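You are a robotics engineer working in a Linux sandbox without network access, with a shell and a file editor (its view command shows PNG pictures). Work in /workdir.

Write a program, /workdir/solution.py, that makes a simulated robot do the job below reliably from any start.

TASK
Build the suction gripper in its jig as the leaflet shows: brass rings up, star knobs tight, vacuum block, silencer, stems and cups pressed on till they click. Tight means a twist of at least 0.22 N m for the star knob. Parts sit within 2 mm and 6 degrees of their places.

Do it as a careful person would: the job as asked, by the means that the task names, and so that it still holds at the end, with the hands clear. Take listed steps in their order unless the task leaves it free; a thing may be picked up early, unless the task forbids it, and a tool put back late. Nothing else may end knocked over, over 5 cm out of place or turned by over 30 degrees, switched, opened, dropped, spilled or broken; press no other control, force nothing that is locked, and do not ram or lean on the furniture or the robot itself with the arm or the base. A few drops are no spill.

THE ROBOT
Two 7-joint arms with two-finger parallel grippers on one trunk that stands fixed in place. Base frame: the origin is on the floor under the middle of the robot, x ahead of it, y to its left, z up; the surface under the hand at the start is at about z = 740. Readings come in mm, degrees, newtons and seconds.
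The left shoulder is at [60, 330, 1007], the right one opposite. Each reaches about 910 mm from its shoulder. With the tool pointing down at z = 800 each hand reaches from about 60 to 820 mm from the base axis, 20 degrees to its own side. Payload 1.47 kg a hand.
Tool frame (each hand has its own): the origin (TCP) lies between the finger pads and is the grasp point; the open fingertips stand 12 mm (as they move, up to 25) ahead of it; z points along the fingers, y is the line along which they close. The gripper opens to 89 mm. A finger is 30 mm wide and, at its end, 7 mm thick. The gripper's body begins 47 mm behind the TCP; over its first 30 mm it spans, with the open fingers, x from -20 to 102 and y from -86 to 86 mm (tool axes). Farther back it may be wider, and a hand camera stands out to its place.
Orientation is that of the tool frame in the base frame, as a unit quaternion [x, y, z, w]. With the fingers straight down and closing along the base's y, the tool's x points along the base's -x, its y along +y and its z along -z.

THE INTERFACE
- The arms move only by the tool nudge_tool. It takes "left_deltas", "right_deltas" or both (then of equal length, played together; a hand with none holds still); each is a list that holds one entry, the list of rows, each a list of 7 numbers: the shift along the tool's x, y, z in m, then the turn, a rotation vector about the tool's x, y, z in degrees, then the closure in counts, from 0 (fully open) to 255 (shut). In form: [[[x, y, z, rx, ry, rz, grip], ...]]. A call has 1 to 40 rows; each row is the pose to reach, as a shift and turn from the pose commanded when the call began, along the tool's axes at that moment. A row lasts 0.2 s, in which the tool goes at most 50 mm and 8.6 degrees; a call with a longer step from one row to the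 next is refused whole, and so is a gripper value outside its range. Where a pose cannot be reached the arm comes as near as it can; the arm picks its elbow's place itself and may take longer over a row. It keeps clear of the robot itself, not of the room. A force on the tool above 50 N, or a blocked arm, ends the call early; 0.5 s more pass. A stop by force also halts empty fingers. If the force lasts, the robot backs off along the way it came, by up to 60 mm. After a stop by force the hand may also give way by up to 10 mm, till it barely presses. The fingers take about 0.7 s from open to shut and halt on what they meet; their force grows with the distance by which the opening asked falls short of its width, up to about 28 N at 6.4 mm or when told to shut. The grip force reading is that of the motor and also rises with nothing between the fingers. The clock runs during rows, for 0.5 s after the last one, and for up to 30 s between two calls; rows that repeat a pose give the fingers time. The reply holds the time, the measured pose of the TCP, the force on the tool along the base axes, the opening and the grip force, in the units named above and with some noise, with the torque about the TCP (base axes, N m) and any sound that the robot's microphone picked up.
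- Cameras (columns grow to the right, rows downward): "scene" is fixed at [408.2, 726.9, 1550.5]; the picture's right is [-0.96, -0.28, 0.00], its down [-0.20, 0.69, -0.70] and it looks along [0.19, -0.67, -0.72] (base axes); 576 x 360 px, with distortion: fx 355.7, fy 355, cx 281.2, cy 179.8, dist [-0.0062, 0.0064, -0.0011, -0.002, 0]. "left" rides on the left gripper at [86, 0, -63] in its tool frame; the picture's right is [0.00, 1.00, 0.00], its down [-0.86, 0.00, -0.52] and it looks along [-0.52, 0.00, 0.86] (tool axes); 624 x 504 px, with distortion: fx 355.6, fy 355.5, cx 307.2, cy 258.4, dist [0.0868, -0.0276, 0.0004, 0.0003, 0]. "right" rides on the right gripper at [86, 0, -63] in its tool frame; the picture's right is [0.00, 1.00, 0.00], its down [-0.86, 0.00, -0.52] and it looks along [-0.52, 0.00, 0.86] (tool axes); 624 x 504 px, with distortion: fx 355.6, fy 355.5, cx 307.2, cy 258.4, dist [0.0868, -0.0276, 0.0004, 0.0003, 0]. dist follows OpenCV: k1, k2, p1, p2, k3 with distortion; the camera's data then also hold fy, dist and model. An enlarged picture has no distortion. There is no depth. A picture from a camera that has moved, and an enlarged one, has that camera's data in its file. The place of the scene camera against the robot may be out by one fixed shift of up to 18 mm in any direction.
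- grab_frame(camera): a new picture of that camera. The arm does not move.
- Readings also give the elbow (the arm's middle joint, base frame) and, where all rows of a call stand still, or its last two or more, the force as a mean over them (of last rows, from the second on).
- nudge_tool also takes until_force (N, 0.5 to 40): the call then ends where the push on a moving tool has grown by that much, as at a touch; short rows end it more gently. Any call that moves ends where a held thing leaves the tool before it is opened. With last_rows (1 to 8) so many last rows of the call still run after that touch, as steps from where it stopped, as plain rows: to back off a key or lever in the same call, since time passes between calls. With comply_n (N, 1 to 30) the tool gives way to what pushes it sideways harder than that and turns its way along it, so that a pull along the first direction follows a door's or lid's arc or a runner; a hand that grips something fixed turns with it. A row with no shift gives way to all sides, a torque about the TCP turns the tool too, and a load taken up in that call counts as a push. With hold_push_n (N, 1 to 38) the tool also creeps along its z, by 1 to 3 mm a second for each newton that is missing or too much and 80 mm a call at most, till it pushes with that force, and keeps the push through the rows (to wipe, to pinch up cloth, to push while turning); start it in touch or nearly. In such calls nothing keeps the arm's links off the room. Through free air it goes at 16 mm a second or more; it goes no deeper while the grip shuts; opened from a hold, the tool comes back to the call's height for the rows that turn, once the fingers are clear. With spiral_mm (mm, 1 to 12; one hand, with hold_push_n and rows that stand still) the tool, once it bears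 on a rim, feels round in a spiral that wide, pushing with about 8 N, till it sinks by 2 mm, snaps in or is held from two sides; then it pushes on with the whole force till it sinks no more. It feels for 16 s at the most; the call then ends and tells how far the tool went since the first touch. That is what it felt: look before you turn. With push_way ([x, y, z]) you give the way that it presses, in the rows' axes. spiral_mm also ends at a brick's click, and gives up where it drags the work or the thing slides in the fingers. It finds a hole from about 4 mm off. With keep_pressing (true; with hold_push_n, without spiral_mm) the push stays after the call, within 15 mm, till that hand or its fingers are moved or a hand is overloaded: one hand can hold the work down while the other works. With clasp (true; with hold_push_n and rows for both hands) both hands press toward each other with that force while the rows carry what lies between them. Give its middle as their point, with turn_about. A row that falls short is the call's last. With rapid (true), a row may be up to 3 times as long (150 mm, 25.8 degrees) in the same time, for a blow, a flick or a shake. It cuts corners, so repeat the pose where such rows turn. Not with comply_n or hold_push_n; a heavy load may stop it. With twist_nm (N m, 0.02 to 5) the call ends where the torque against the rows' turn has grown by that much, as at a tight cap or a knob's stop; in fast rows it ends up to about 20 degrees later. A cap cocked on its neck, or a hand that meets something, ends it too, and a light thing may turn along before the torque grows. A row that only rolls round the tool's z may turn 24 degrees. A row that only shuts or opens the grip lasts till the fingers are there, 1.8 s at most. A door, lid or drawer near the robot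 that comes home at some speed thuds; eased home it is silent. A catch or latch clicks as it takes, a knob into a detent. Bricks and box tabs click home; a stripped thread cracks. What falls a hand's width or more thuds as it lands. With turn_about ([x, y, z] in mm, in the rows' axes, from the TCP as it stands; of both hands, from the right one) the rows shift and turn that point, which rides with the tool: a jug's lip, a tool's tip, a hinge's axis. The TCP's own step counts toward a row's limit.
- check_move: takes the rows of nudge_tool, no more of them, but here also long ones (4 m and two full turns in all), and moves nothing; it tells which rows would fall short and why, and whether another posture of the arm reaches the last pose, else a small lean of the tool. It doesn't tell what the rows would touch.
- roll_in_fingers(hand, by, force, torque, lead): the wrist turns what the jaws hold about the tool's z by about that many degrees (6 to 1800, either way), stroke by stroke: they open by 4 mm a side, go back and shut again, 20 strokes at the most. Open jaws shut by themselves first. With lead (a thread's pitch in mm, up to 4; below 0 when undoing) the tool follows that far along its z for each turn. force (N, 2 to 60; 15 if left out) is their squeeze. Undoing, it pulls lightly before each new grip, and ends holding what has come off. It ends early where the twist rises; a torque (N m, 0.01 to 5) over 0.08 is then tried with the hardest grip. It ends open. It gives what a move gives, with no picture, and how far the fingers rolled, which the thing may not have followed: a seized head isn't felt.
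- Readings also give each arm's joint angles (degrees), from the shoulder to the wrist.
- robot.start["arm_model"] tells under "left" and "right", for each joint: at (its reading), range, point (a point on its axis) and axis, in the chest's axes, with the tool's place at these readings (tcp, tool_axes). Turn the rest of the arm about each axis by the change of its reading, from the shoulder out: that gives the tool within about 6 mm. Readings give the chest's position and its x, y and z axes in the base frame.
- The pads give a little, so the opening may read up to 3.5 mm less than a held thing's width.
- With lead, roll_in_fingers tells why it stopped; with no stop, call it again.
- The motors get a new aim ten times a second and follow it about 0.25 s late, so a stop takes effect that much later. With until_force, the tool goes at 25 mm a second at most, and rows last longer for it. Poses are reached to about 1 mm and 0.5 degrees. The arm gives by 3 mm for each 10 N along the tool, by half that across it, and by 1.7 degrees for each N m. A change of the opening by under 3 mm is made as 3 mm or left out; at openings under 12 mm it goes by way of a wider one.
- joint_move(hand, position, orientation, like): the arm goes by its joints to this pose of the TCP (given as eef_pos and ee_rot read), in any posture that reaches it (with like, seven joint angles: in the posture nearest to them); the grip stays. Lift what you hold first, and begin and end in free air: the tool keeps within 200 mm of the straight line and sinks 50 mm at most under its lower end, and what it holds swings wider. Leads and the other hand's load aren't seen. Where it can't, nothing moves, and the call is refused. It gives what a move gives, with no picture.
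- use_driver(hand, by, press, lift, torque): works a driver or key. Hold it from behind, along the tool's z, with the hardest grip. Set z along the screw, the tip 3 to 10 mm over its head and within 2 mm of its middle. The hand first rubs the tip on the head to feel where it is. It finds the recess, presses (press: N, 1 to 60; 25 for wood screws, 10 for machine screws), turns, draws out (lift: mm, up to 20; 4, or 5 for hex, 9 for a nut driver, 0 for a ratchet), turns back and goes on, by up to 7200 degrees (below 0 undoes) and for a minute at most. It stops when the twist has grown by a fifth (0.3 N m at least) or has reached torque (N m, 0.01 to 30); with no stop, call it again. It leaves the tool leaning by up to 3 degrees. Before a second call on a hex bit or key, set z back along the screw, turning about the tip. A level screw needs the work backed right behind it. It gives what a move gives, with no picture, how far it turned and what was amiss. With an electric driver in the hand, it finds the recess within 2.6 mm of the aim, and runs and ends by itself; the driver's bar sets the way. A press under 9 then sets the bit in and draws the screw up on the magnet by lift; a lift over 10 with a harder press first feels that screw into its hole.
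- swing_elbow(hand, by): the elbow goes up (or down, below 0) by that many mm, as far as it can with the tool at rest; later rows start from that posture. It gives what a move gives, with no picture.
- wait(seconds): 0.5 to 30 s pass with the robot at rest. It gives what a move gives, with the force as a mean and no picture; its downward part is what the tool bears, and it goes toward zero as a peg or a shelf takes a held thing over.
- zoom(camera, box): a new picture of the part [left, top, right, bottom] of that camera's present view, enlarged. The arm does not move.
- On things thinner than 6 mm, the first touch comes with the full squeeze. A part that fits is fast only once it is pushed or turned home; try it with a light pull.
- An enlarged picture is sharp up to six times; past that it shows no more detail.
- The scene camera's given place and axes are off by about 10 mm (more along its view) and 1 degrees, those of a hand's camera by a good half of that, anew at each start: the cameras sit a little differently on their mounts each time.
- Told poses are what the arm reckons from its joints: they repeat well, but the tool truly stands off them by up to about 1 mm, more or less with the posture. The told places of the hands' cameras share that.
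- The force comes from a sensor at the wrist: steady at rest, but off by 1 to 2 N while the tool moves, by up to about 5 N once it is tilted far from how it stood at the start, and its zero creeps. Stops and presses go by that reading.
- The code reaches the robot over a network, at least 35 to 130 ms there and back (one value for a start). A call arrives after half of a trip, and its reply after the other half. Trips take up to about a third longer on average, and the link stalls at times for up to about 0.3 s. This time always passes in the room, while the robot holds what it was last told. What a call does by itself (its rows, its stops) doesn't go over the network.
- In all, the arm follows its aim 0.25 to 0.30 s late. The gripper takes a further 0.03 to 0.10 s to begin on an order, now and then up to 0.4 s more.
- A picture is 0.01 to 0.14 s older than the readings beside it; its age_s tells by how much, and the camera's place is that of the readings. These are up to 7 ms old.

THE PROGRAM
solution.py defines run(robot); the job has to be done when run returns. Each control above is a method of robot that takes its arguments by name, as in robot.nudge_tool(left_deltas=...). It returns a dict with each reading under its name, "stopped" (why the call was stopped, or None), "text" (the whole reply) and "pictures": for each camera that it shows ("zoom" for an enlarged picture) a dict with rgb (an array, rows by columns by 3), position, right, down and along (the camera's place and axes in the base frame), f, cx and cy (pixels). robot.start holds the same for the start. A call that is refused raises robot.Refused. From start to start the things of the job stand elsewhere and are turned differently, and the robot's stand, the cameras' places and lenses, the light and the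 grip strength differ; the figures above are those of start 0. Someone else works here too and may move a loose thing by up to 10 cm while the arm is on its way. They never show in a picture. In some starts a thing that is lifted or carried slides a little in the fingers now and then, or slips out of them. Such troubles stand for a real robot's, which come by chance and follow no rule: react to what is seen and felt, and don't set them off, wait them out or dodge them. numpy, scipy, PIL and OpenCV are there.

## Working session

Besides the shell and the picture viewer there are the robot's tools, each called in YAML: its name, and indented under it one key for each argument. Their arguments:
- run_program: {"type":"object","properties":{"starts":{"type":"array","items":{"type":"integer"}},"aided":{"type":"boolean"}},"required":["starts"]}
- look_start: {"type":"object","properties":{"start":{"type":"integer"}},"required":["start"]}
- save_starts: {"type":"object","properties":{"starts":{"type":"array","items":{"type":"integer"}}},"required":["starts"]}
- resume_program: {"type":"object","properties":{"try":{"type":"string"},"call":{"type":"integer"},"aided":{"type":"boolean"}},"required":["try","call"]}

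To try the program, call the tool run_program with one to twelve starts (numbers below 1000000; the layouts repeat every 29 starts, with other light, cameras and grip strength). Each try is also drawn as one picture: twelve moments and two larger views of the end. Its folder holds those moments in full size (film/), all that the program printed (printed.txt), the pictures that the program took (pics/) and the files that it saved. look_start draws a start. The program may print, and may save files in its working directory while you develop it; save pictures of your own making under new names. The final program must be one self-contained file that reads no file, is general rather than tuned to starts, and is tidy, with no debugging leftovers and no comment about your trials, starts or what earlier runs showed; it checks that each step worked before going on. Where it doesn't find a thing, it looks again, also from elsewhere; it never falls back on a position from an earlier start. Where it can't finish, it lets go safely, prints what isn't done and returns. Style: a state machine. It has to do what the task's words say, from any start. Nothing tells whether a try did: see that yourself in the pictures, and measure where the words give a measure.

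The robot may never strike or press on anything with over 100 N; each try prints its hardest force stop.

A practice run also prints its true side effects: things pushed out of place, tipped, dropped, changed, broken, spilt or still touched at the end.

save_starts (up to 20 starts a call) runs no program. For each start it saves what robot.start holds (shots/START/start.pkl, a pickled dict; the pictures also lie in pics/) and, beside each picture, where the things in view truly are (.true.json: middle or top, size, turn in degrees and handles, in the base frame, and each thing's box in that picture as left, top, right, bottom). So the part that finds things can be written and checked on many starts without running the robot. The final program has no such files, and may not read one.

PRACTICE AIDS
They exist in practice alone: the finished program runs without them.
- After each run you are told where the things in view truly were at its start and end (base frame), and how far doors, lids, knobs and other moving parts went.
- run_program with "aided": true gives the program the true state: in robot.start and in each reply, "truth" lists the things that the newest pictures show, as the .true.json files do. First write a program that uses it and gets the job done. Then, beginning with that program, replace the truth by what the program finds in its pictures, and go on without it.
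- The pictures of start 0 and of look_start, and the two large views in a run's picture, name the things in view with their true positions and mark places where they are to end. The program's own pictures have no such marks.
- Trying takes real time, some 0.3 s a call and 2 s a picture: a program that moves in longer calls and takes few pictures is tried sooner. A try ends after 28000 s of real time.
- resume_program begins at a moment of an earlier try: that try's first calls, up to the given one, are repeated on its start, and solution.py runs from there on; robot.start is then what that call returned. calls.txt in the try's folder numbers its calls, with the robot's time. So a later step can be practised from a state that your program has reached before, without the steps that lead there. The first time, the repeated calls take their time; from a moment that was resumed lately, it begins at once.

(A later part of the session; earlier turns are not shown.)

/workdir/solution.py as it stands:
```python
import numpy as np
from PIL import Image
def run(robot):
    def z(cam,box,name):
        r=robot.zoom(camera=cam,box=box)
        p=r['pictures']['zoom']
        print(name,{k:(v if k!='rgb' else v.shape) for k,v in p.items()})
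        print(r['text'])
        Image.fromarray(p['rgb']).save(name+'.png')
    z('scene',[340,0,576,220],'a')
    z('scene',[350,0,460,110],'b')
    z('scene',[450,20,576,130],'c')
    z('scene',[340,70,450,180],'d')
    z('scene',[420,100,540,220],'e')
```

```bash
cd /workdir; cat > tmp/base.py <<'EOF'
import numpy as np, json, pickle
from PIL import Image
from scipy.spatial.transform import Rotation as Rot, Slerp
DOWN=np.diag([-1.,1.,-1.])
def Rz(a): return Rot.from_euler('z',a,degrees=True).as_matrix()
def Ry(a): return Rot.from_euler('y',a,degrees=True).as_matrix()
def Rx(a): return Rot.from_euler('x',a,degrees=True).as_matrix()
class Arm:
    def __init__(s,robot,side):
        s.r=robot; s.side=side; s.last=robot.start; s.grip=0
        s.sync(robot.start)
    def sync(s,r):
        s.p=np.array(r[s.side+'_eef_pos'],float); s.R=Rot.from_quat(r[s.side+'_ee_rot']).as_matrix()
    def rows(s,poses):
        out=[]
        for p,R,g in poses:
            d=s.R.T@(p-s.p)/1000; rv=Rot.from_matrix(s.R.T@R).as_rotvec(degrees=True)
            out.append([*map(float,d),*map(float,rv),float(g)])
        return out
    def go(s,p=None,R=None,g=None,step=40,rstep=8,hold=0,verbose=True,**kw):
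        p=s.p.copy() if p is None else np.array(p,float); R=s.R.copy() if R is None else R
        if g is not None: s.grip=g
        rv=Rot.from_matrix(s.R.T@R).as_rotvec()
        n=int(max(1,np.ceil(np.linalg.norm(p-s.p)/step),np.ceil(np.degrees(np.linalg.norm(rv))/rstep)))
        poses=[(s.p+(p-s.p)*i/n,s.R@Rot.from_rotvec(rv*i/n).as_matrix(),s.grip) for i in range(1,n+1)]
        poses+=[poses[-1]]*hold
        while poses:
            ch,poses=poses[:40],poses[40:]
            r=s.r.nudge_tool(**{s.side+'_deltas':[s.rows(ch)]},**kw)
            s.last=r
            if r['stopped'] or kw: s.sync(r)
            else: s.p,s.R=ch[-1][0],ch[-1][1]
            if r['stopped']: break
        if verbose: s.show(r)
        return r
    def show(s,r):
        k=s.side
        e=Rot.from_matrix(s.R.T@Rot.from_quat(r[k+'_ee_rot']).as_matrix()).as_rotvec(degrees=True)
        print(r['time_s'],k,'cmd',np.round(s.p,1),'pos',r[k+'_eef_pos'],'rerr',np.round(e,1),'F',r[k+'_force'],'T',r[k+'_wrist_torque'],'op',r[k+'_opening'],r[k+'_finger_force'],'J',r[k+'_joint angles'],'stop',r['stopped'],'pics',list(r.get('pictures',{})))
def snap(robot,cam,name,box=None):
    r=robot.zoom(camera=cam,box=box) if box else robot.grab_frame(camera=cam)
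    p=r['pictures']['zoom' if box else cam]
    Image.fromarray(p['rgb']).save(name+'.png')
    pickle.dump(r,open(name+'.pkl','wb'))
    return p
def proj(p,X):
    d=np.array(X,float)-p['position']
    z=d@p['along']
    return np.array([p['cx']+p['f']*(d@p['right'])/z,p['cy']+p['f']*(d@p['down'])/z]).T
EOF
cat > tmp/e1.py <<'EOF'
def run(robot):
    L=Arm(robot,'left'); R=Arm(robot,'right')
    Rt=Ry(-22)@DOWN
    # camera 330 mm from leaflet
    c=np.array([748,146,873.]); along=Rt@np.array([-.52,0,.86]); dn=Rt@np.array([-.86,0,-.52])
    cam=c-along*400+dn*70
    r=L.go(cam-Rt@np.array([86,0,-63.]),Rt)
    print(r['text']); print(r.keys())
    snap(robot,'left','leaf')
    for i in range(4):
        for j in range(3):
            snap(robot,'left',f'leaf_{i}_{j}',[110+i*97,50+j*90,110+i*97+117,50+j*90+95])
EOF
cat tmp/base.py tmp/e1.py > solution.py
```

```text
(no output)
```

run_program:
  starts: [1]
  aided: true

```text
start 1: the program ran to its end; ended at 6 s after 14 calls; force stops 0; side effects: none; picture: runs/004_start1/film.png
truly, at the start (base frame, mm): main beam middle [360.0, 133.0, 769.0], turned -140.0 degrees; cross arm middle [453.0, 296.0, 746.0], turned -94.0 degrees; cross arm middle [578.0, 354.0, 746.0], turned 8.0 degrees; cup stem middle [579.0, -356.0, 749.0], turned -91.0 degrees; suction cup middle [551.0, 118.0, 751.0], turned 114.0 degrees; cup stem middle [278.0, 2.0, 749.0], turned -171.0 degrees; suction cup middle [600.0, -113.0, 751.0], turned 63.0 degrees; star knob middle [537.0, 489.0, 751.0], turned 61.0 degrees; cup stem middle [660.0, -146.0, 749.0], turned -177.0 degrees; suction cup middle [421.0, -183.0, 751.0], turned 35.0 degrees; cup stem middle [437.0, -277.0, 749.0], turned 173.0 degrees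; suction cup middle [285.0, -223.0, 751.0], turned 90.0 degrees; star knob middle [315.0, 274.0, 751.0], turned 104.0 degrees; vacuum block middle [360.0, -155.0, 752.0], turned -85.0 degrees; silencer middle [584.0, -12.0, 748.0], turned -139.0 degrees; gripper leaflet middle [748.0, 146.0, 873.0], turned -92.0 degrees
truly, at the end (base frame, mm): main beam middle [360.0, 133.0, 769.0], turned -140.0 degrees; cross arm middle [453.0, 296.0, 746.0], turned -94.0 degrees; cross arm middle [578.0, 354.0, 746.0], turned 8.0 degrees; cup stem middle [579.0, -356.0, 749.0], turned -91.0 degrees; suction cup middle [551.0, 118.0, 751.0], turned 114.0 degrees; cup stem middle [278.0, 2.0, 749.0], turned -171.0 degrees; suction cup middle [600.0, -113.0, 751.0], turned 63.0 degrees; star knob middle [537.0, 489.0, 751.0], turned 61.0 degrees; cup stem middle [660.0, -146.0, 749.0], turned -177.0 degrees; suction cup middle [421.0, -183.0, 751.0], turned 35.0 degrees; cup stem middle [437.0, -277.0, 749.0], turned 173.0 degrees; suction cup middle [285.0, -223.0, 751.0], turned 90.0 degrees; star knob middle [315.0, 274.0, 751.0], turned 104.0 degrees; vacuum block middle [360.0, -155.0, 752.0], turned -85.0 degrees; silencer middle [584.0, -12.0, 748.0], turned -139.0 degrees; gripper leaflet middle [748.0, 146.0, 873.0], turned -92.0 degrees
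1.7 left cmd [ 571.8  146.  1144.1] pos [572.3, 145.8, 1144.4] rerr [ 0.1 -0.   0.1] F [-0.6, 0.2, 0.1] T [-0.05, -0.08, -0.02] op 88.9 0.0 J [44.2, -2.8, -20.5, 97.9, -10.5, 64.7, -153.8] stop None pics []
time_s: 1.7
left_eef_pos: [572.3, 145.8, 1144.4]
left_ee_rot: [0.001, 0.982, -0.001, 0.191]
left_force: [-0.6, 0.2, 0.1]
left_wrist_torque: [-0.05, -0.08, -0.02]
left_opening: 88.9
left_finger_force: 0.0
left_joint angles: [44.2, -2.8, -20.5, 97.9, -10.5, 64.7, -153.8]
left_elbow: [97.8, 318.9, 1302.2]
right_eef_pos: [408.2, -217.9, 1046.5]
right_ee_rot: [0.0, 1.0, 0.0, 0.0]
right_force: [0.1, 0.0, 0.0]
right_wrist_torque: [0.0, 0.02, 0.0]
right_opening: 88.9
right_finger_force: 0.0
right_joint angles: [78.4, -35.5, -46.1, 124.3, -25.0, 82.8, -138.4]
right_elbow: [69.2, -475.0, 1266.9]
left joints allow a turn about the tool's z of: [20.0, -330.0]
chest position: [0.1, 0.2, 1007.1]
chest axes: [[1.0, 0.0, 0.0], [0.0, 1.0, 0.0], [0.0, 0.0, 1.0]]
dict_keys(['stopped', 'text', 'time_s', 'left_eef_pos', 'left_ee_rot', 'left_force', 'left_wrist_torque', 'left_opening', 'left_finger_force', 'left_joint angles', 'left_elbow', 'right_eef_pos', 'right_ee_rot', 'right_force', 'right_wrist_torque', 'right_opening', 'right_finger_force', 'right_joint angles', 'right_elbow', "left joints allow a turn about the tool's z of", 'chest position', 'chest axes', 'truth', 'pictures'])
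```

```bash
cd /workdir; cat > tmp/mont.py <<'EOF'
import sys
from PIL import Image, ImageDraw
# usage: mont.py out cols scale rot files...
out,cols,sc,rot=sys.argv[1],int(sys.argv[2]),float(sys.argv[3]),int(sys.argv[4])
fs=sys.argv[5:]
ims=[Image.open(f).convert('RGB').rotate(rot,expand=True) for f in fs]
ims=[i.resize((int(i.width*sc),int(i.height*sc)),Image.LANCZOS) for i in ims]
W=max(i.width for i in ims);H=max(i.height for i in ims)
o=Image.new('RGB',(W*cols,H*((len(ims)+cols-1)//cols)))
for i,im in enumerate(ims):
    ImageDraw.Draw(im).text((2,2),fs[i].split('/')[-1],fill=(255,255,0))
    o.paste(im,((i%cols)*W,(i//cols)*H))
o.save(out)
EOF
cd runs/004_start1; python3 ../../tmp/mont.py ../../tmp/m.png 1 1.5 180 leaf.png
```

```text
(no output)
```

View /workdir/tmp/m.png

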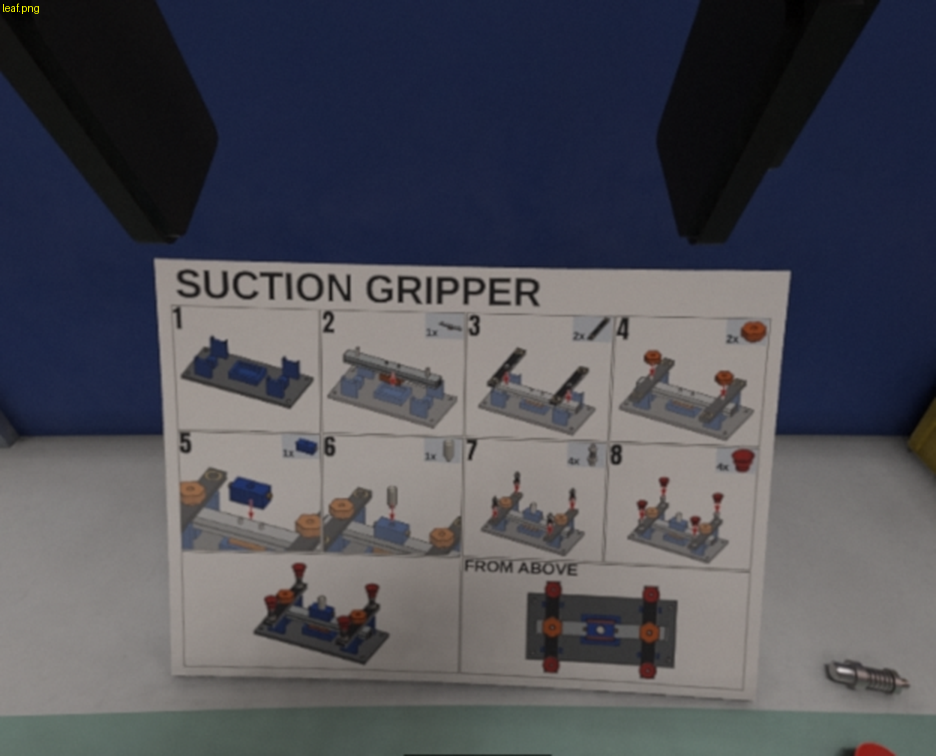

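```bash
cd /workdir; cat > tmp/e1.py <<'EOF'
def zoomat(robot,cam,name,X,size):
    p=robot.grab_frame(camera=cam)['pictures'][cam] if not hasattr(zoomat,'p') or zoomat.p is None else zoomat.p
    zoomat.p=p
    u,v=proj(p,X); d=(np.array(X)-p['position'])@p['along']
    h=size/2*p['f']/d
    h=max(h,42)
    w=h*624/504
    b=[max(0,u-w),max(0,v-h),min(624,u+w),min(504,v+h)]
    return snap(robot,cam,name,[int(x) for x in b])
def run(robot):
    L=Arm(robot,'left'); R=Arm(robot,'right')
    Rt=Ry(-22)@DOWN
    c=np.array([748,146,873.]); along=Rt@np.array([-.52,0,.86]); dn=Rt@np.array([-.86,0,-.52])
    cam=c-along*400+dn*70
    r=L.go(cam-Rt@np.array([86,0,-63.]),Rt)
    for i,(X,Y) in enumerate([(246,370),(392,370),(540,375),(690,380),(250,495),(392,497),(535,500),(682,505),(320,612),(600,628)]):
        x=624-X/1.5;y=504-Y/1.5
        snap(robot,'left',f'panel{i+1:02d}',[int(x-54),int(y-43),int(x+54),int(y+43)])
EOF
cat tmp/base.py tmp/e1.py > solution.py
```

```text
(no output)
```

run_program:
  starts: [1]

```text
start 1: the program ran to its end; ended at 5 s after 11 calls; force stops 0; side effects: none; picture: runs/005_start1/film.png
truly, at the start (base frame, mm): main beam middle [360.0, 133.0, 769.0], turned -140.0 degrees; cross arm middle [453.0, 296.0, 746.0], turned -94.0 degrees; cross arm middle [578.0, 354.0, 746.0], turned 8.0 degrees; cup stem middle [579.0, -356.0, 749.0], turned -91.0 degrees; suction cup middle [551.0, 118.0, 751.0], turned 114.0 degrees; cup stem middle [278.0, 2.0, 749.0], turned -171.0 degrees; suction cup middle [600.0, -113.0, 751.0], turned 63.0 degrees; star knob middle [537.0, 489.0, 751.0], turned 61.0 degrees; cup stem middle [660.0, -146.0, 749.0], turned -177.0 degrees; suction cup middle [421.0, -183.0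, 751.0], turned 35.0 degrees; cup stem middle [437.0, -277.0, 749.0], turned 173.0 degrees; suction cup middle [285.0, -223.0, 751.0], turned 90.0 degrees; star knob middle [315.0, 274.0, 751.0], turned 104.0 degrees; vacuum block middle [360.0, -155.0, 752.0], turned -85.0 degrees; silencer middle [584.0, -12.0, 748.0], turned -139.0 degrees; gripper leaflet middle [748.0, 146.0, 873.0], turned -92.0 degrees
truly, at the end (base frame, mm): main beam middle [360.0, 133.0, 769.0], turned -140.0 degrees; cross arm middle [453.0, 296.0, 746.0], turned -94.0 degrees; cross arm middle [578.0, 354.0, 746.0], turned 8.0 degrees; cup stem middle [579.0, -356.0, 749.0], turned -91.0 degrees; suction cup middle [551.0, 118.0, 751.0], turned 114.0 degrees; cup stem middle [278.0, 2.0, 749.0], turned -171.0 degrees; suction cup middle [600.0, -113.0, 751.0], turned 63.0 degrees; star knob middle [537.0, 489.0, 751.0], turned 61.0 degrees; cup stem middle [660.0, -146.0, 749.0], turned -177.0 degrees; suction cup middle [421.0, -183.0, 751.0], turned 35.0 degrees; cup stem middle [437.0, -277.0, 749.0], turned 173.0 degrees; suction cup middle [285.0, -223.0, 751.0], turned 90.0 degrees; star knob middle [315.0, 274.0, 751.0], turned 104.0 degrees; vacuum block middle [360.0, -155.0, 752.0], turned -85.0 degrees; silencer middle [584.0, -12.0, 748.0], turned -139.0 degrees; gripper leaflet middle [748.0, 146.0, 873.0], turned -92.0 degrees
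1.7 left cmd [ 571.8  146.  1144.1] pos [571.8, 145.5, 1144.6] rerr [ 0.  -0.1  0. ] F [-0.6, 0.2, 0.2] T [-0.03, -0.08, -0.01] op 88.9 0.0 J [44.2, -2.9, -20.4, 98.0, -10.7, 64.7, -153.5] stop None pics []
```

```bash
cd /workdir/runs; cd $(ls | tail -1); python3 ../../tmp/mont.py ../../tmp/m.png 3 1 180 panel0[2-7].png;  python3 ../../tmp/mont.py ../../tmp/m2.png 2 1 180 panel01.png panel0[89].png panel10.png
```

```text
(no output)
```

View /workdir/tmp/m.png

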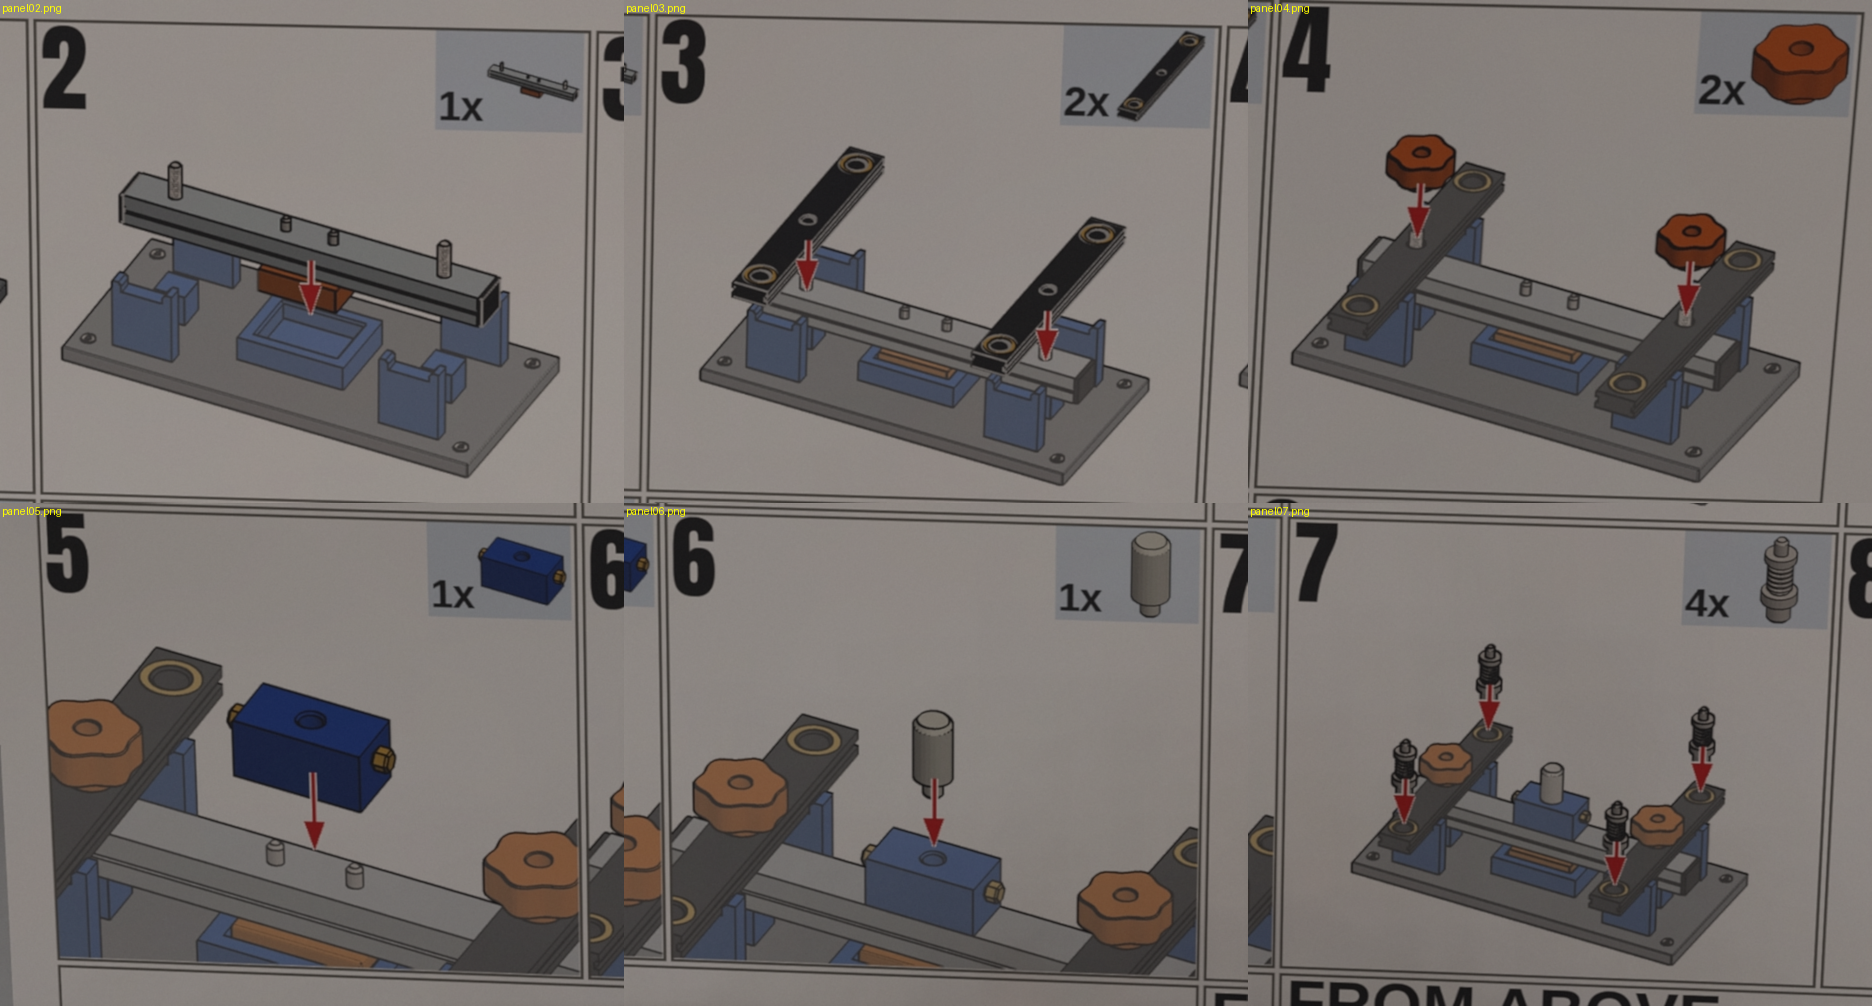

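View /workdir/tmp/m2.png

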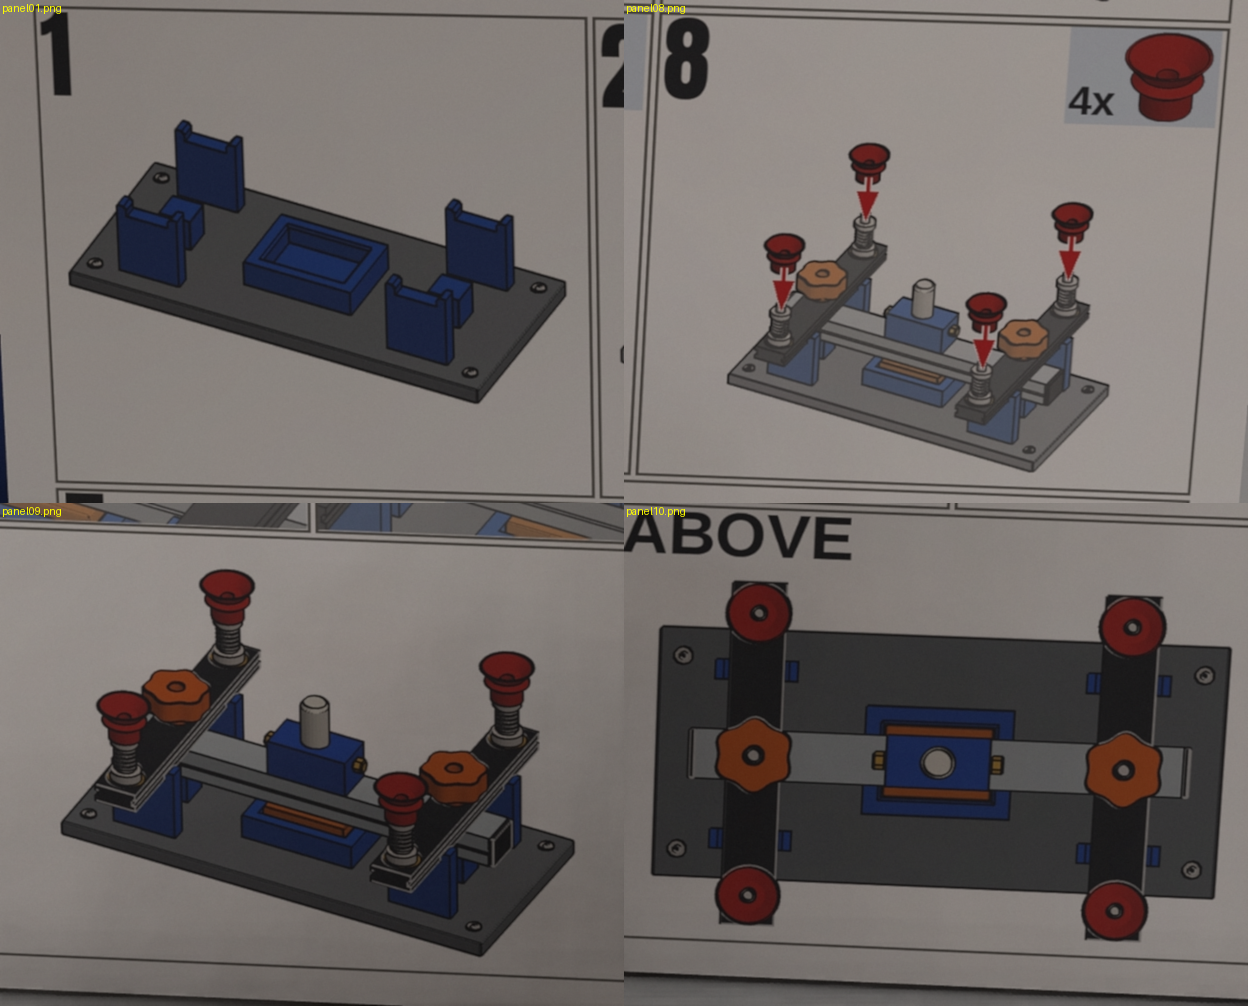

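```bash
cd /workdir; cat > tmp/truth.py <<'EOF'
import json,pickle,numpy as np
def truth(s):
    T={}
    for c in ('scene','left','right'):
        for t in json.load(open(f'/workdir/shots/{s}/pics/000_{c}.true.json'))['things']:
            T[(t['name'],tuple(t['centre']))]=t
    return list(T.values())
EOF
python3 -c "
import sys; sys.path.insert(0,'tmp')
from truth import *
import collections
D=collections.defaultdict(list)
for s in range(29):
    for t in truth(s): D[t['name']].append(t['centre']+[t['tilt']]+t['size'])
for k,v in D.items():
    v=np.array(v); print(k,len(v),v.min(0),v.max(0),collections.Counter(v[:,3]))
for s in range(29):
    print(s,[(t['centre'],t['yaw']) for t in truth(s) if 'leaf' in t['name']])
"
python3 -c "import matplotlib; print(matplotlib.__version__)"; pip list 2>/dev/null | head -50
```

```text
main beam 29 [287. -61. 769.   0. 230.  36.  58.] [640. 467. 769.   0. 230.  36.  58.] Counter({np.float64(0.0): 29})
cross arm 58 [329. -62. 746.   0.  25. 170.  12.] [847. 529. 746.   0.  25. 170.  12.] Counter({np.float64(0.0): 58})
cup stem 116 [ 263. -483.  749.   81.   18.   18.   49.] [770. 106. 751.  92.  18.  18.  49.] Counter({np.float64(92.0): 115, np.float64(81.0): 1})
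suction cup 116 [ 273. -536.  751.    0.   30.   30.   22.] [783. 121. 751.   0.  30.  30.  22.] Counter({np.float64(0.0): 116})
star knob 57 [290. -87. 751.   0.  38.  38.  22.] [764. 525. 751.   0.  38.  38.  22.] Counter({np.float64(0.0): 57})
vacuum block 29 [ 277. -544.  752.    0.   60.   26.   24.] [740. 135. 752.   0.  60.  26.  24.] Counter({np.float64(0.0): 29})
silencer 29 [ 324. -527.  748.   90.   16.   16.   38.] [832.   6. 748.  90.  16.  16.  38.] Counter({np.float64(90.0): 29})
gripper leaflet 8 [ 748. -201.  873.    0.  420.  193.  265.] [842. 146. 873.   0. 420. 193. 265.] Counter({np.float64(0.0): 8})
0 []
1 [([748.0, 146.0, 873.0], -92.0)]
2 []
3 []
4 []
5 []
6 [([816.0, -137.0, 873.0], -90.0)]
7 []
8 []
9 []
10 []
11 [([808.0, 19.0, 873.0], -84.0)]
12 []
13 []
14 [([842.0, -131.0, 873.0], -88.0)]
15 []
16 [([769.0, -201.0, 873.0], -78.0)]
17 []
18 []
19 []
20 [([787.0, -95.0, 873.0], -80.0)]
21 []
22 []
23 [([808.0, 61.0, 873.0], -95.0)]
24 []
25 []
26 []
27 [([815.0, 98.0, 873.0], -87.0)]
28 []Traceback (most recent call last):
  File "<string>", line 1, in <module>
    import matplotlib; print(matplotlib.__version__)
    ^^^^^^^^^^^^^^^^^
ModuleNotFoundError: No module named 'matplotlib'
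```

```bash
cd /workdir; cat > tmp/ortho.py <<'EOF'
import sys; sys.path.insert(0,'/workdir/tmp')
from truth import *
import cv2
def proj(p,X):
    d=X-p['position']; z=d@p['along']; x=d@p['right']/z; y=d@p['down']/z
    if 'dist' in p:
        k1,k2,p1,p2,k3=p['dist']; r2=x*x+y*y; ok=r2<1.6
        k=1+k1*r2+k2*r2*r2
        x,y=x*k+2*p1*x*y+p2*(r2+2*x*x),y*k+p1*(r2+2*y*y)+2*p2*x*y
        x=np.where(ok&(z>0),x,99)
    return np.stack([p['cx']+p['f']*x,p['cy']+p.get('fy',p['f'])*y],-1)
if __name__=='__main__':
  tiles=[]
  for s in range(29):
    d=pickle.load(open(f'shots/{s}/start.pkl','rb'))
    sc=2.5
    ys=np.arange(620,-620,-sc); xs=np.arange(950,180,-sc)
    X=np.stack([*np.meshgrid(xs,ys,indexing='ij'),np.full((len(xs),len(ys)),745)],-1)
    out=np.zeros((len(xs),len(ys),3),np.uint8)
    mid=(d['left_eef_pos'][1]+d['right_eef_pos'][1])/2
    for c in ('left','right'):
        p=d['pictures'][c]; uv=proj(p,X).astype(np.float32)
        im=cv2.remap(p['rgb'],uv[...,0],uv[...,1],cv2.INTER_LINEAR)
        m=(X[...,1]>mid) if c=='left' else (X[...,1]<=mid)
        out[m]=im[m]
    for t in truth(s):
        cv2.circle(out,(int((620-t['centre'][1])/sc),int((950-t['centre'][0])/sc)),2,(255,0,255),-1)
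    cv2.putText(out,str(s),(5,20),0,.7,(255,255,0),2)
    tiles.append(out)
  tiles.append(tiles[0]*0)
  for k in range(2):
    o=np.vstack([np.hstack(tiles[k*15+i*3:k*15+i*3+3]) for i in range(5)])
    cv2.imwrite(f'tmp/o{k}.png',o[...,::-1])
EOF
python3 tmp/ortho.py
```

```text
(no output)
```

View /workdir/tmp/o0.png

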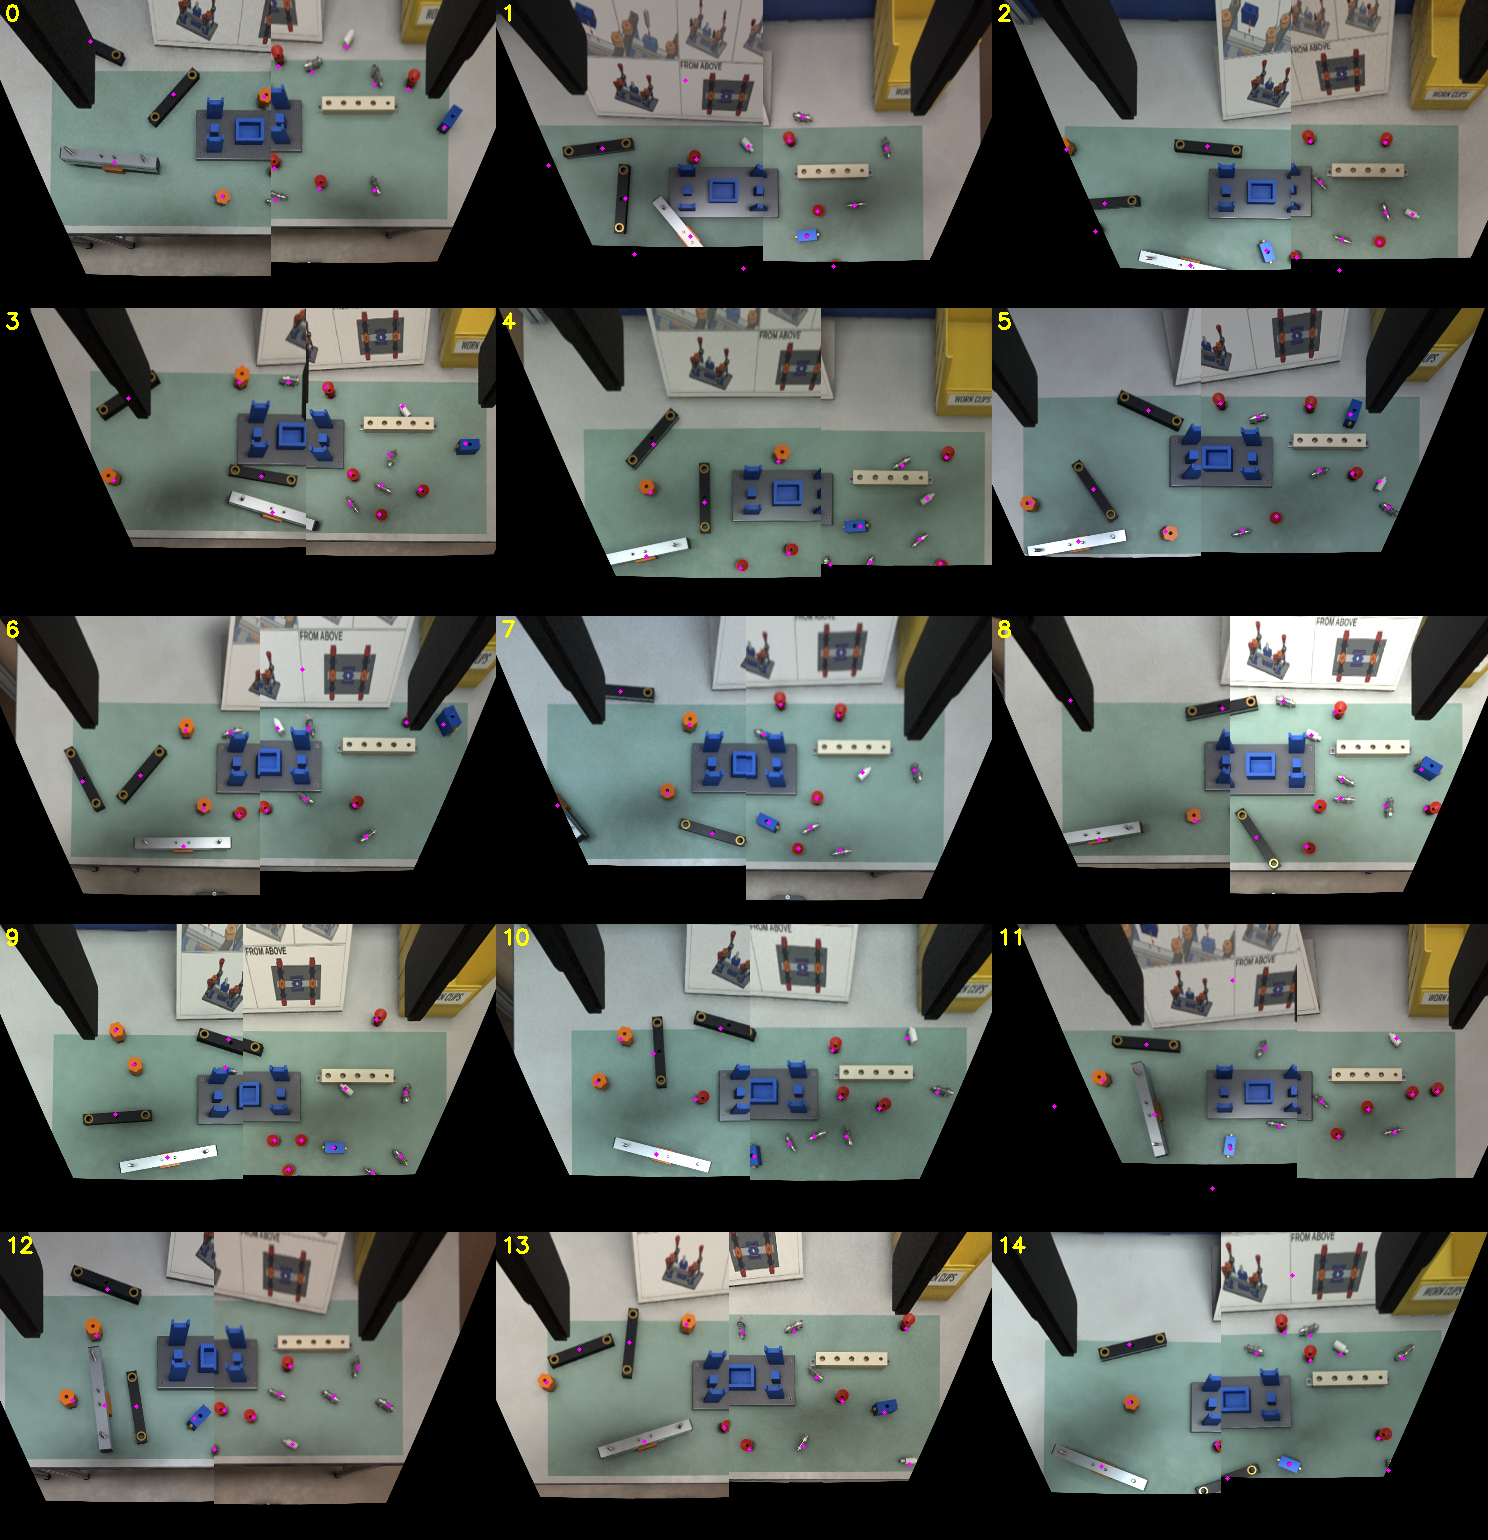

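View /workdir/tmp/o1.png

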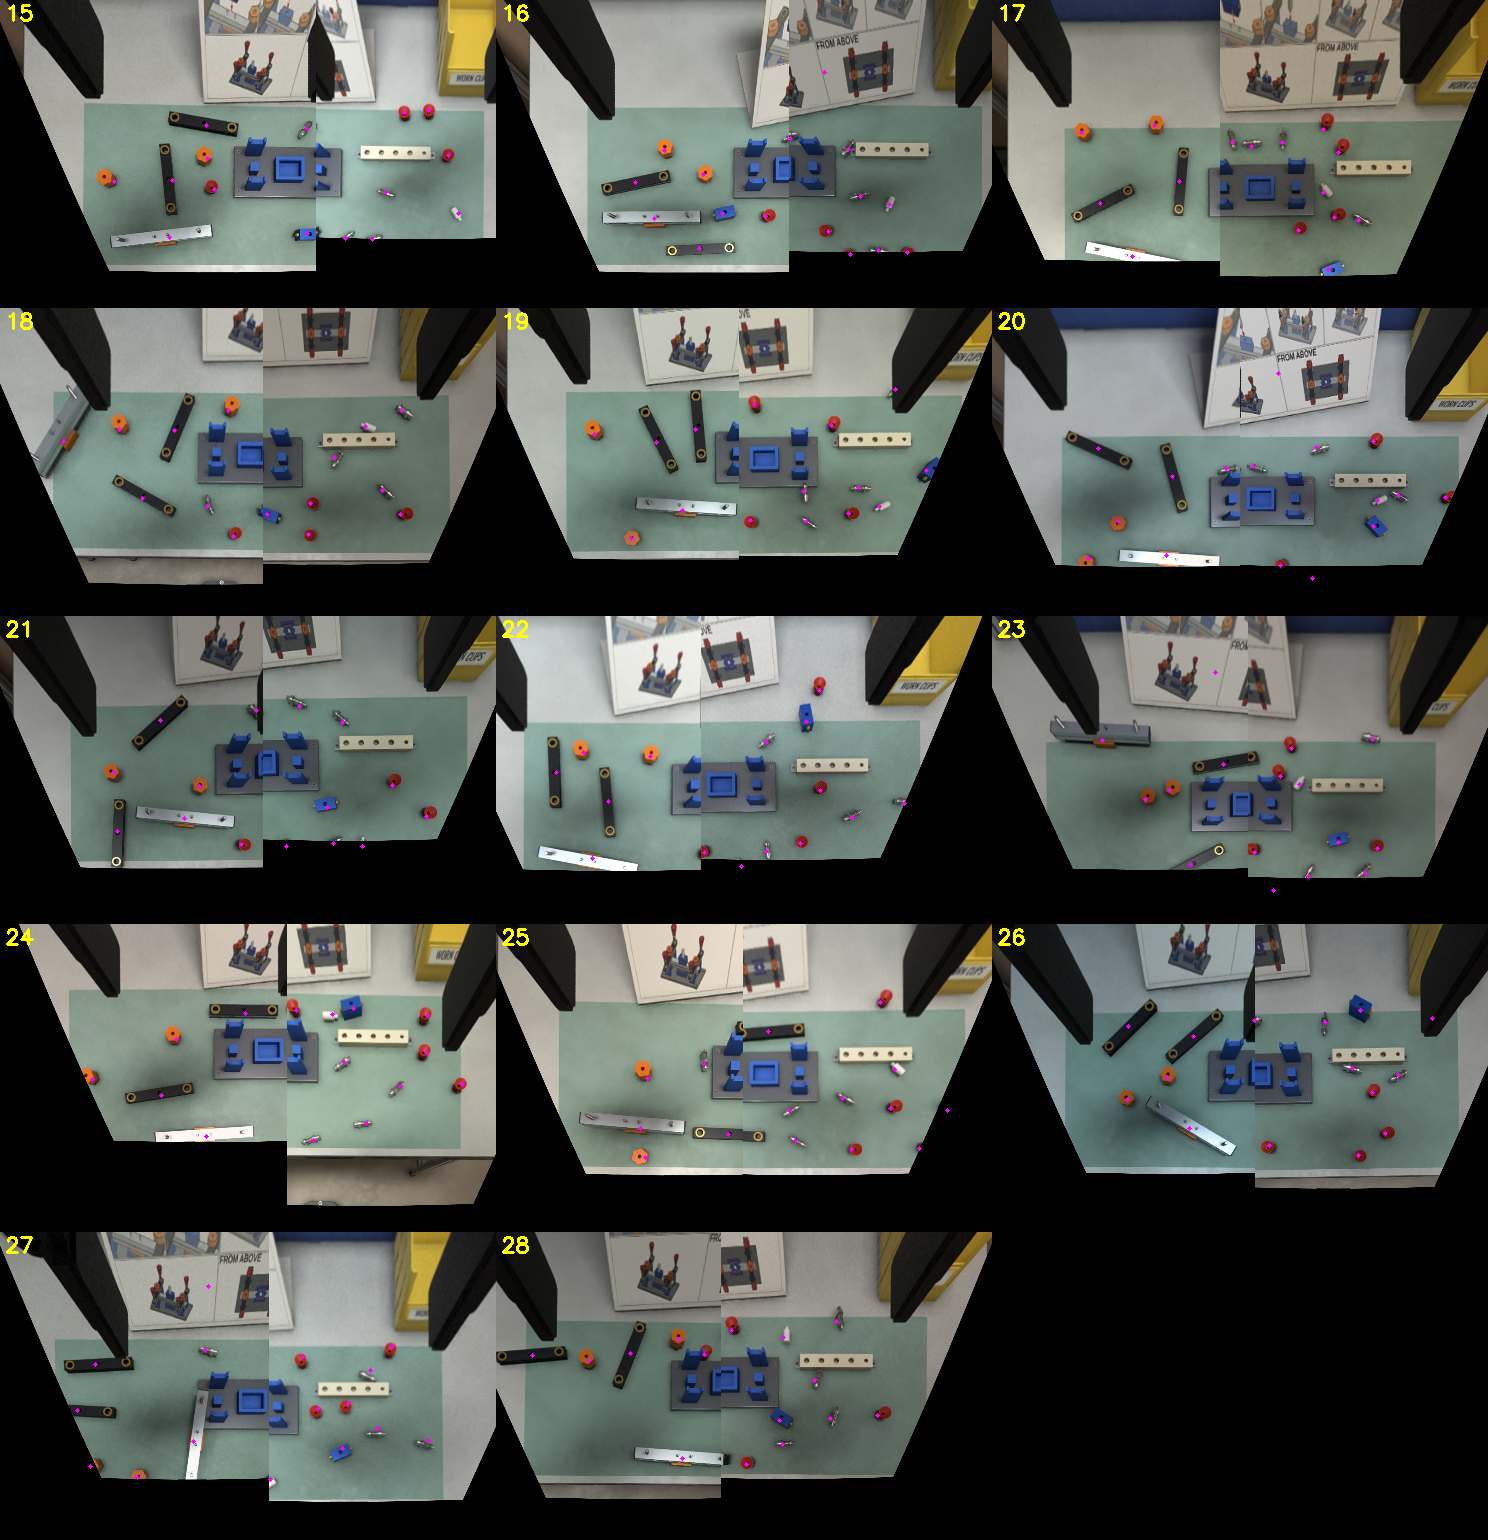

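```bash
cd /workdir; python3 -c "
import pickle,numpy as np
from scipy.spatial.transform import Rotation as Rot
for s in range(0,29,3):
    d=pickle.load(open(f'shots/{s}/start.pkl','rb'))
    for c in ('left','right'):
        p=d['pictures'][c]; R=Rot.from_quat(d[c+'_ee_rot']).as_matrix()
        print(s,c,np.round(R.T@(p['position']-d[c+'_eef_pos']),1),np.round(R.T@p['along'],4),np.round(R.T@p['right'],4),p['f'],p['fy'],p['cx'],p['cy'],p['dist'],p['rgb'].shape)
"
cat > tmp/e1.py <<'EOF'
def zoomat(robot,p,cam,name,X,size):
    u,v=proj(p,X); d=(np.array(X)-p['position'])@p['along']
    h=size/2*p['f']/d
    h=max(h,42)
    w=h*624/504
    b=[max(0,u-w),max(0,v-h),min(624,u+w),min(504,v+h)]
    return snap(robot,cam,name,[int(x) for x in b])
CAM=np.array([86,0,-63.]); AL=np.array([-.5176,0,.8556]); DN=np.array([-.8556,0,-.5176])
def view(A,X,dist,yaw=0,tilt=0,up=0.35):
    Rt=Rz(yaw)@Ry(-tilt)@DOWN
    d=AL-up*DN; d/=np.linalg.norm(d)
    cam=np.array(X)-Rt@d*dist
    return A.go(cam-Rt@CAM,Rt,hold=2)
def run(robot):
    L=Arm(robot,'left'); R=Arm(robot,'right')
    def look(A,name,X,size,dist,yaw=0,tilt=0):
        view(A,X,dist,yaw,tilt)
        p=snap(robot,A.side,name+'_full')
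        zoomat(robot,p,A.side,name,X,size)
    L.go([400,400,1050])
    for nm,X,sz in [('stem',[437,-277,749],60),('cup',[421,-183,751],50),('block',[360,-155,752],75),('sil',[584,-12,748],50),('rack',[515,-222,755],170)]:
        look(R,nm+'_top',X,sz,200 if nm!='rack' else 260,0,-10)
        look(R,nm+'_side',X,sz,230 if nm!='rack' else 280,0,48)
    R.go([400,-400,1050],DOWN)
    for nm,X,sz in [('knob',[315,274,751],60),('arm',[453,296,746],190),('beam',[360,133,769],220),('jig',[470,50,760],240)]:
        look(L,nm+'_top',X,sz,200 if sz<100 else 280,0,-10)
        look(L,nm+'_side',X,sz,230 if sz<100 else 300,0 if nm!='knob' else -30,48)
EOF
cat tmp/base.py tmp/e1.py > solution.py
```

```text
0 left [ 85.6  -0.7 -64.1] [-0.5176  0.      0.8557] [-1.5e-03  1.0e+00 -9.0e-04] 355.6 355.5 307.2 258.4 [ 0.0868 -0.0276  0.0004  0.0003  0.    ] (504, 624, 3)
0 right [ 85.8  -0.3 -63.2] [-5.165e-01  5.000e-04  8.562e-01] [-7.e-04  1.e+00 -1.e-03] 355.6 355.5 307.2 258.4 [ 0.0868 -0.0276  0.0004  0.0003  0.    ] (504, 624, 3)
3 left [ 85.9  -0.5 -63.9] [-5.181e-01  3.000e-04  8.554e-01] [ 1.e-04  1.e+00 -3.e-04] 355.6 355.5 307.2 258.4 [ 0.0868 -0.0276  0.0004  0.0003  0.    ] (504, 624, 3)
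3 right [ 86.2  -0.5 -63. ] [-5.175e-01  4.000e-04  8.557e-01] [-3.e-04  1.e+00 -7.e-04] 355.6 355.5 307.2 258.4 [ 0.0868 -0.0276  0.0004  0.0003  0.    ] (504, 624, 3)
6 left [ 86.7   0.7 -64.4] [-0.5169 -0.0011  0.856 ] [-1.4e-03  1.0e+00  4.0e-04] 355.6 355.5 307.2 258.4 [ 0.0868 -0.0276  0.0004  0.0003  0.    ] (504, 624, 3)
6 right [ 86.2   0.6 -62.8] [-5.169e-01 -7.000e-04  8.561e-01] [-9.e-04  1.e+00  3.e-04] 355.6 355.5 307.2 258.4 [ 0.0868 -0.0276  0.0004  0.0003  0.    ] (504, 624, 3)
9 left [ 86.5  -1.  -64.5] [-0.5171  0.0022  0.8559] [ 9.0e-04  1.0e+00 -1.9e-03] 355.6 355.5 307.2 258.4 [ 0.0868 -0.0276  0.0004  0.0003  0.    ] (504, 624, 3)
9 right [ 86.9  -0.2 -63.1] [-0.5162  0.001   0.8564] [ 9.e-04  1.e+00 -7.e-04] 355.6 355.5 307.2 258.4 [ 0.0868 -0.0276  0.0004  0.0003  0.    ] (504, 624, 3)
12 left [ 87.    0.5 -64.7] [-0.5177 -0.0021  0.8556] [-9.e-04  1.e+00  2.e-03] 355.6 355.5 307.2 258.4 [ 0.0868 -0.0276  0.0004  0.0003  0.    ] (504, 624, 3)
12 right [ 86.6   1.1 -63.1] [-0.5172 -0.0018  0.8559] [-0.001   1.      0.0015] 355.6 355.5 307.2 258.4 [ 0.0868 -0.0276  0.0004  0.0003  0.    ] (504, 624, 3)
15 left [ 86.5  -0.8 -64.2] [-5.177e-01  4.000e-04  8.556e-01] [ 1.e-04  1.e+00 -5.e-04] 355.6 355.5 307.2 258.4 [ 0.0868 -0.0276  0.0004  0.0003  0.    ] (504, 624, 3)
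15 right [ 86.5  -0.3 -62.7] [-5.177e-01  7.000e-04  8.555e-01] [ 8.e-04  1.e+00 -5.e-04] 355.6 355.5 307.2 258.4 [ 0.0868 -0.0276  0.0004  0.0003  0.    ] (504, 624, 3)
18 left [ 86.8  -0.8 -64.1] [-5.17e-01  7.00e-04  8.56e-01] [0.0013 1.     0.    ] 355.6 355.5 307.2 258.4 [ 0.0868 -0.0276  0.0004  0.0003  0.    ] (504, 624, 3)
18 right [ 86.6  -0.1 -62.8] [-5.161e-01  3.000e-04  8.566e-01] [ 1.e-04  1.e+00 -4.e-04] 355.6 355.5 307.2 258.4 [ 0.0868 -0.0276  0.0004  0.0003  0.    ] (504, 624, 3)
21 left [ 85.4   0.4 -64.4] [-5.169e-01  6.000e-04  8.560e-01] [-6.e-04  1.e+00 -1.e-03] 355.6 355.5 307.2 258.4 [ 0.0868 -0.0276  0.0004  0.0003  0.    ] (504, 624, 3)
21 right [ 85.7  -0.2 -63. ] [-0.5164  0.0013  0.8563] [ 3.0e-04  1.0e+00 -1.3e-03] 355.6 355.5 307.2 258.4 [ 0.0868 -0.0276  0.0004  0.0003  0.    ] (504, 624, 3)
24 left [ 85.7   0.9 -64.4] [-0.5173 -0.0016  0.8558] [-8.0e-04  1.0e+00  1.4e-03] 355.6 355.5 307.2 258.4 [ 0.0868 -0.0276  0.0004  0.0003  0.    ] (504, 624, 3)
24 right [ 85.3   0.5 -62.8] [-0.5167 -0.0012  0.8562] [-1.6e-03  1.0e+00  5.0e-04] 355.6 355.5 307.2 258.4 [ 0.0868 -0.0276  0.0004  0.0003  0.    ] (504, 624, 3)
27 left [ 85.2  -0.4 -64.3] [-5.17e-01  1.00e-04  8.56e-01] [1.2e-03 1.0e+00 6.0e-04] 355.6 355.5 307.2 258.4 [ 0.0868 -0.0276  0.0004  0.0003  0.    ] (504, 624, 3)
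27 right [ 85.8  -0.5 -63. ] [-5.162e-01  5.000e-04  8.565e-01] [ 0.001  1.    -0.   ] 355.6 355.5 307.2 258.4 [ 0.0868 -0.0276  0.0004  0.0003  0.    ] (504, 624, 3)
```

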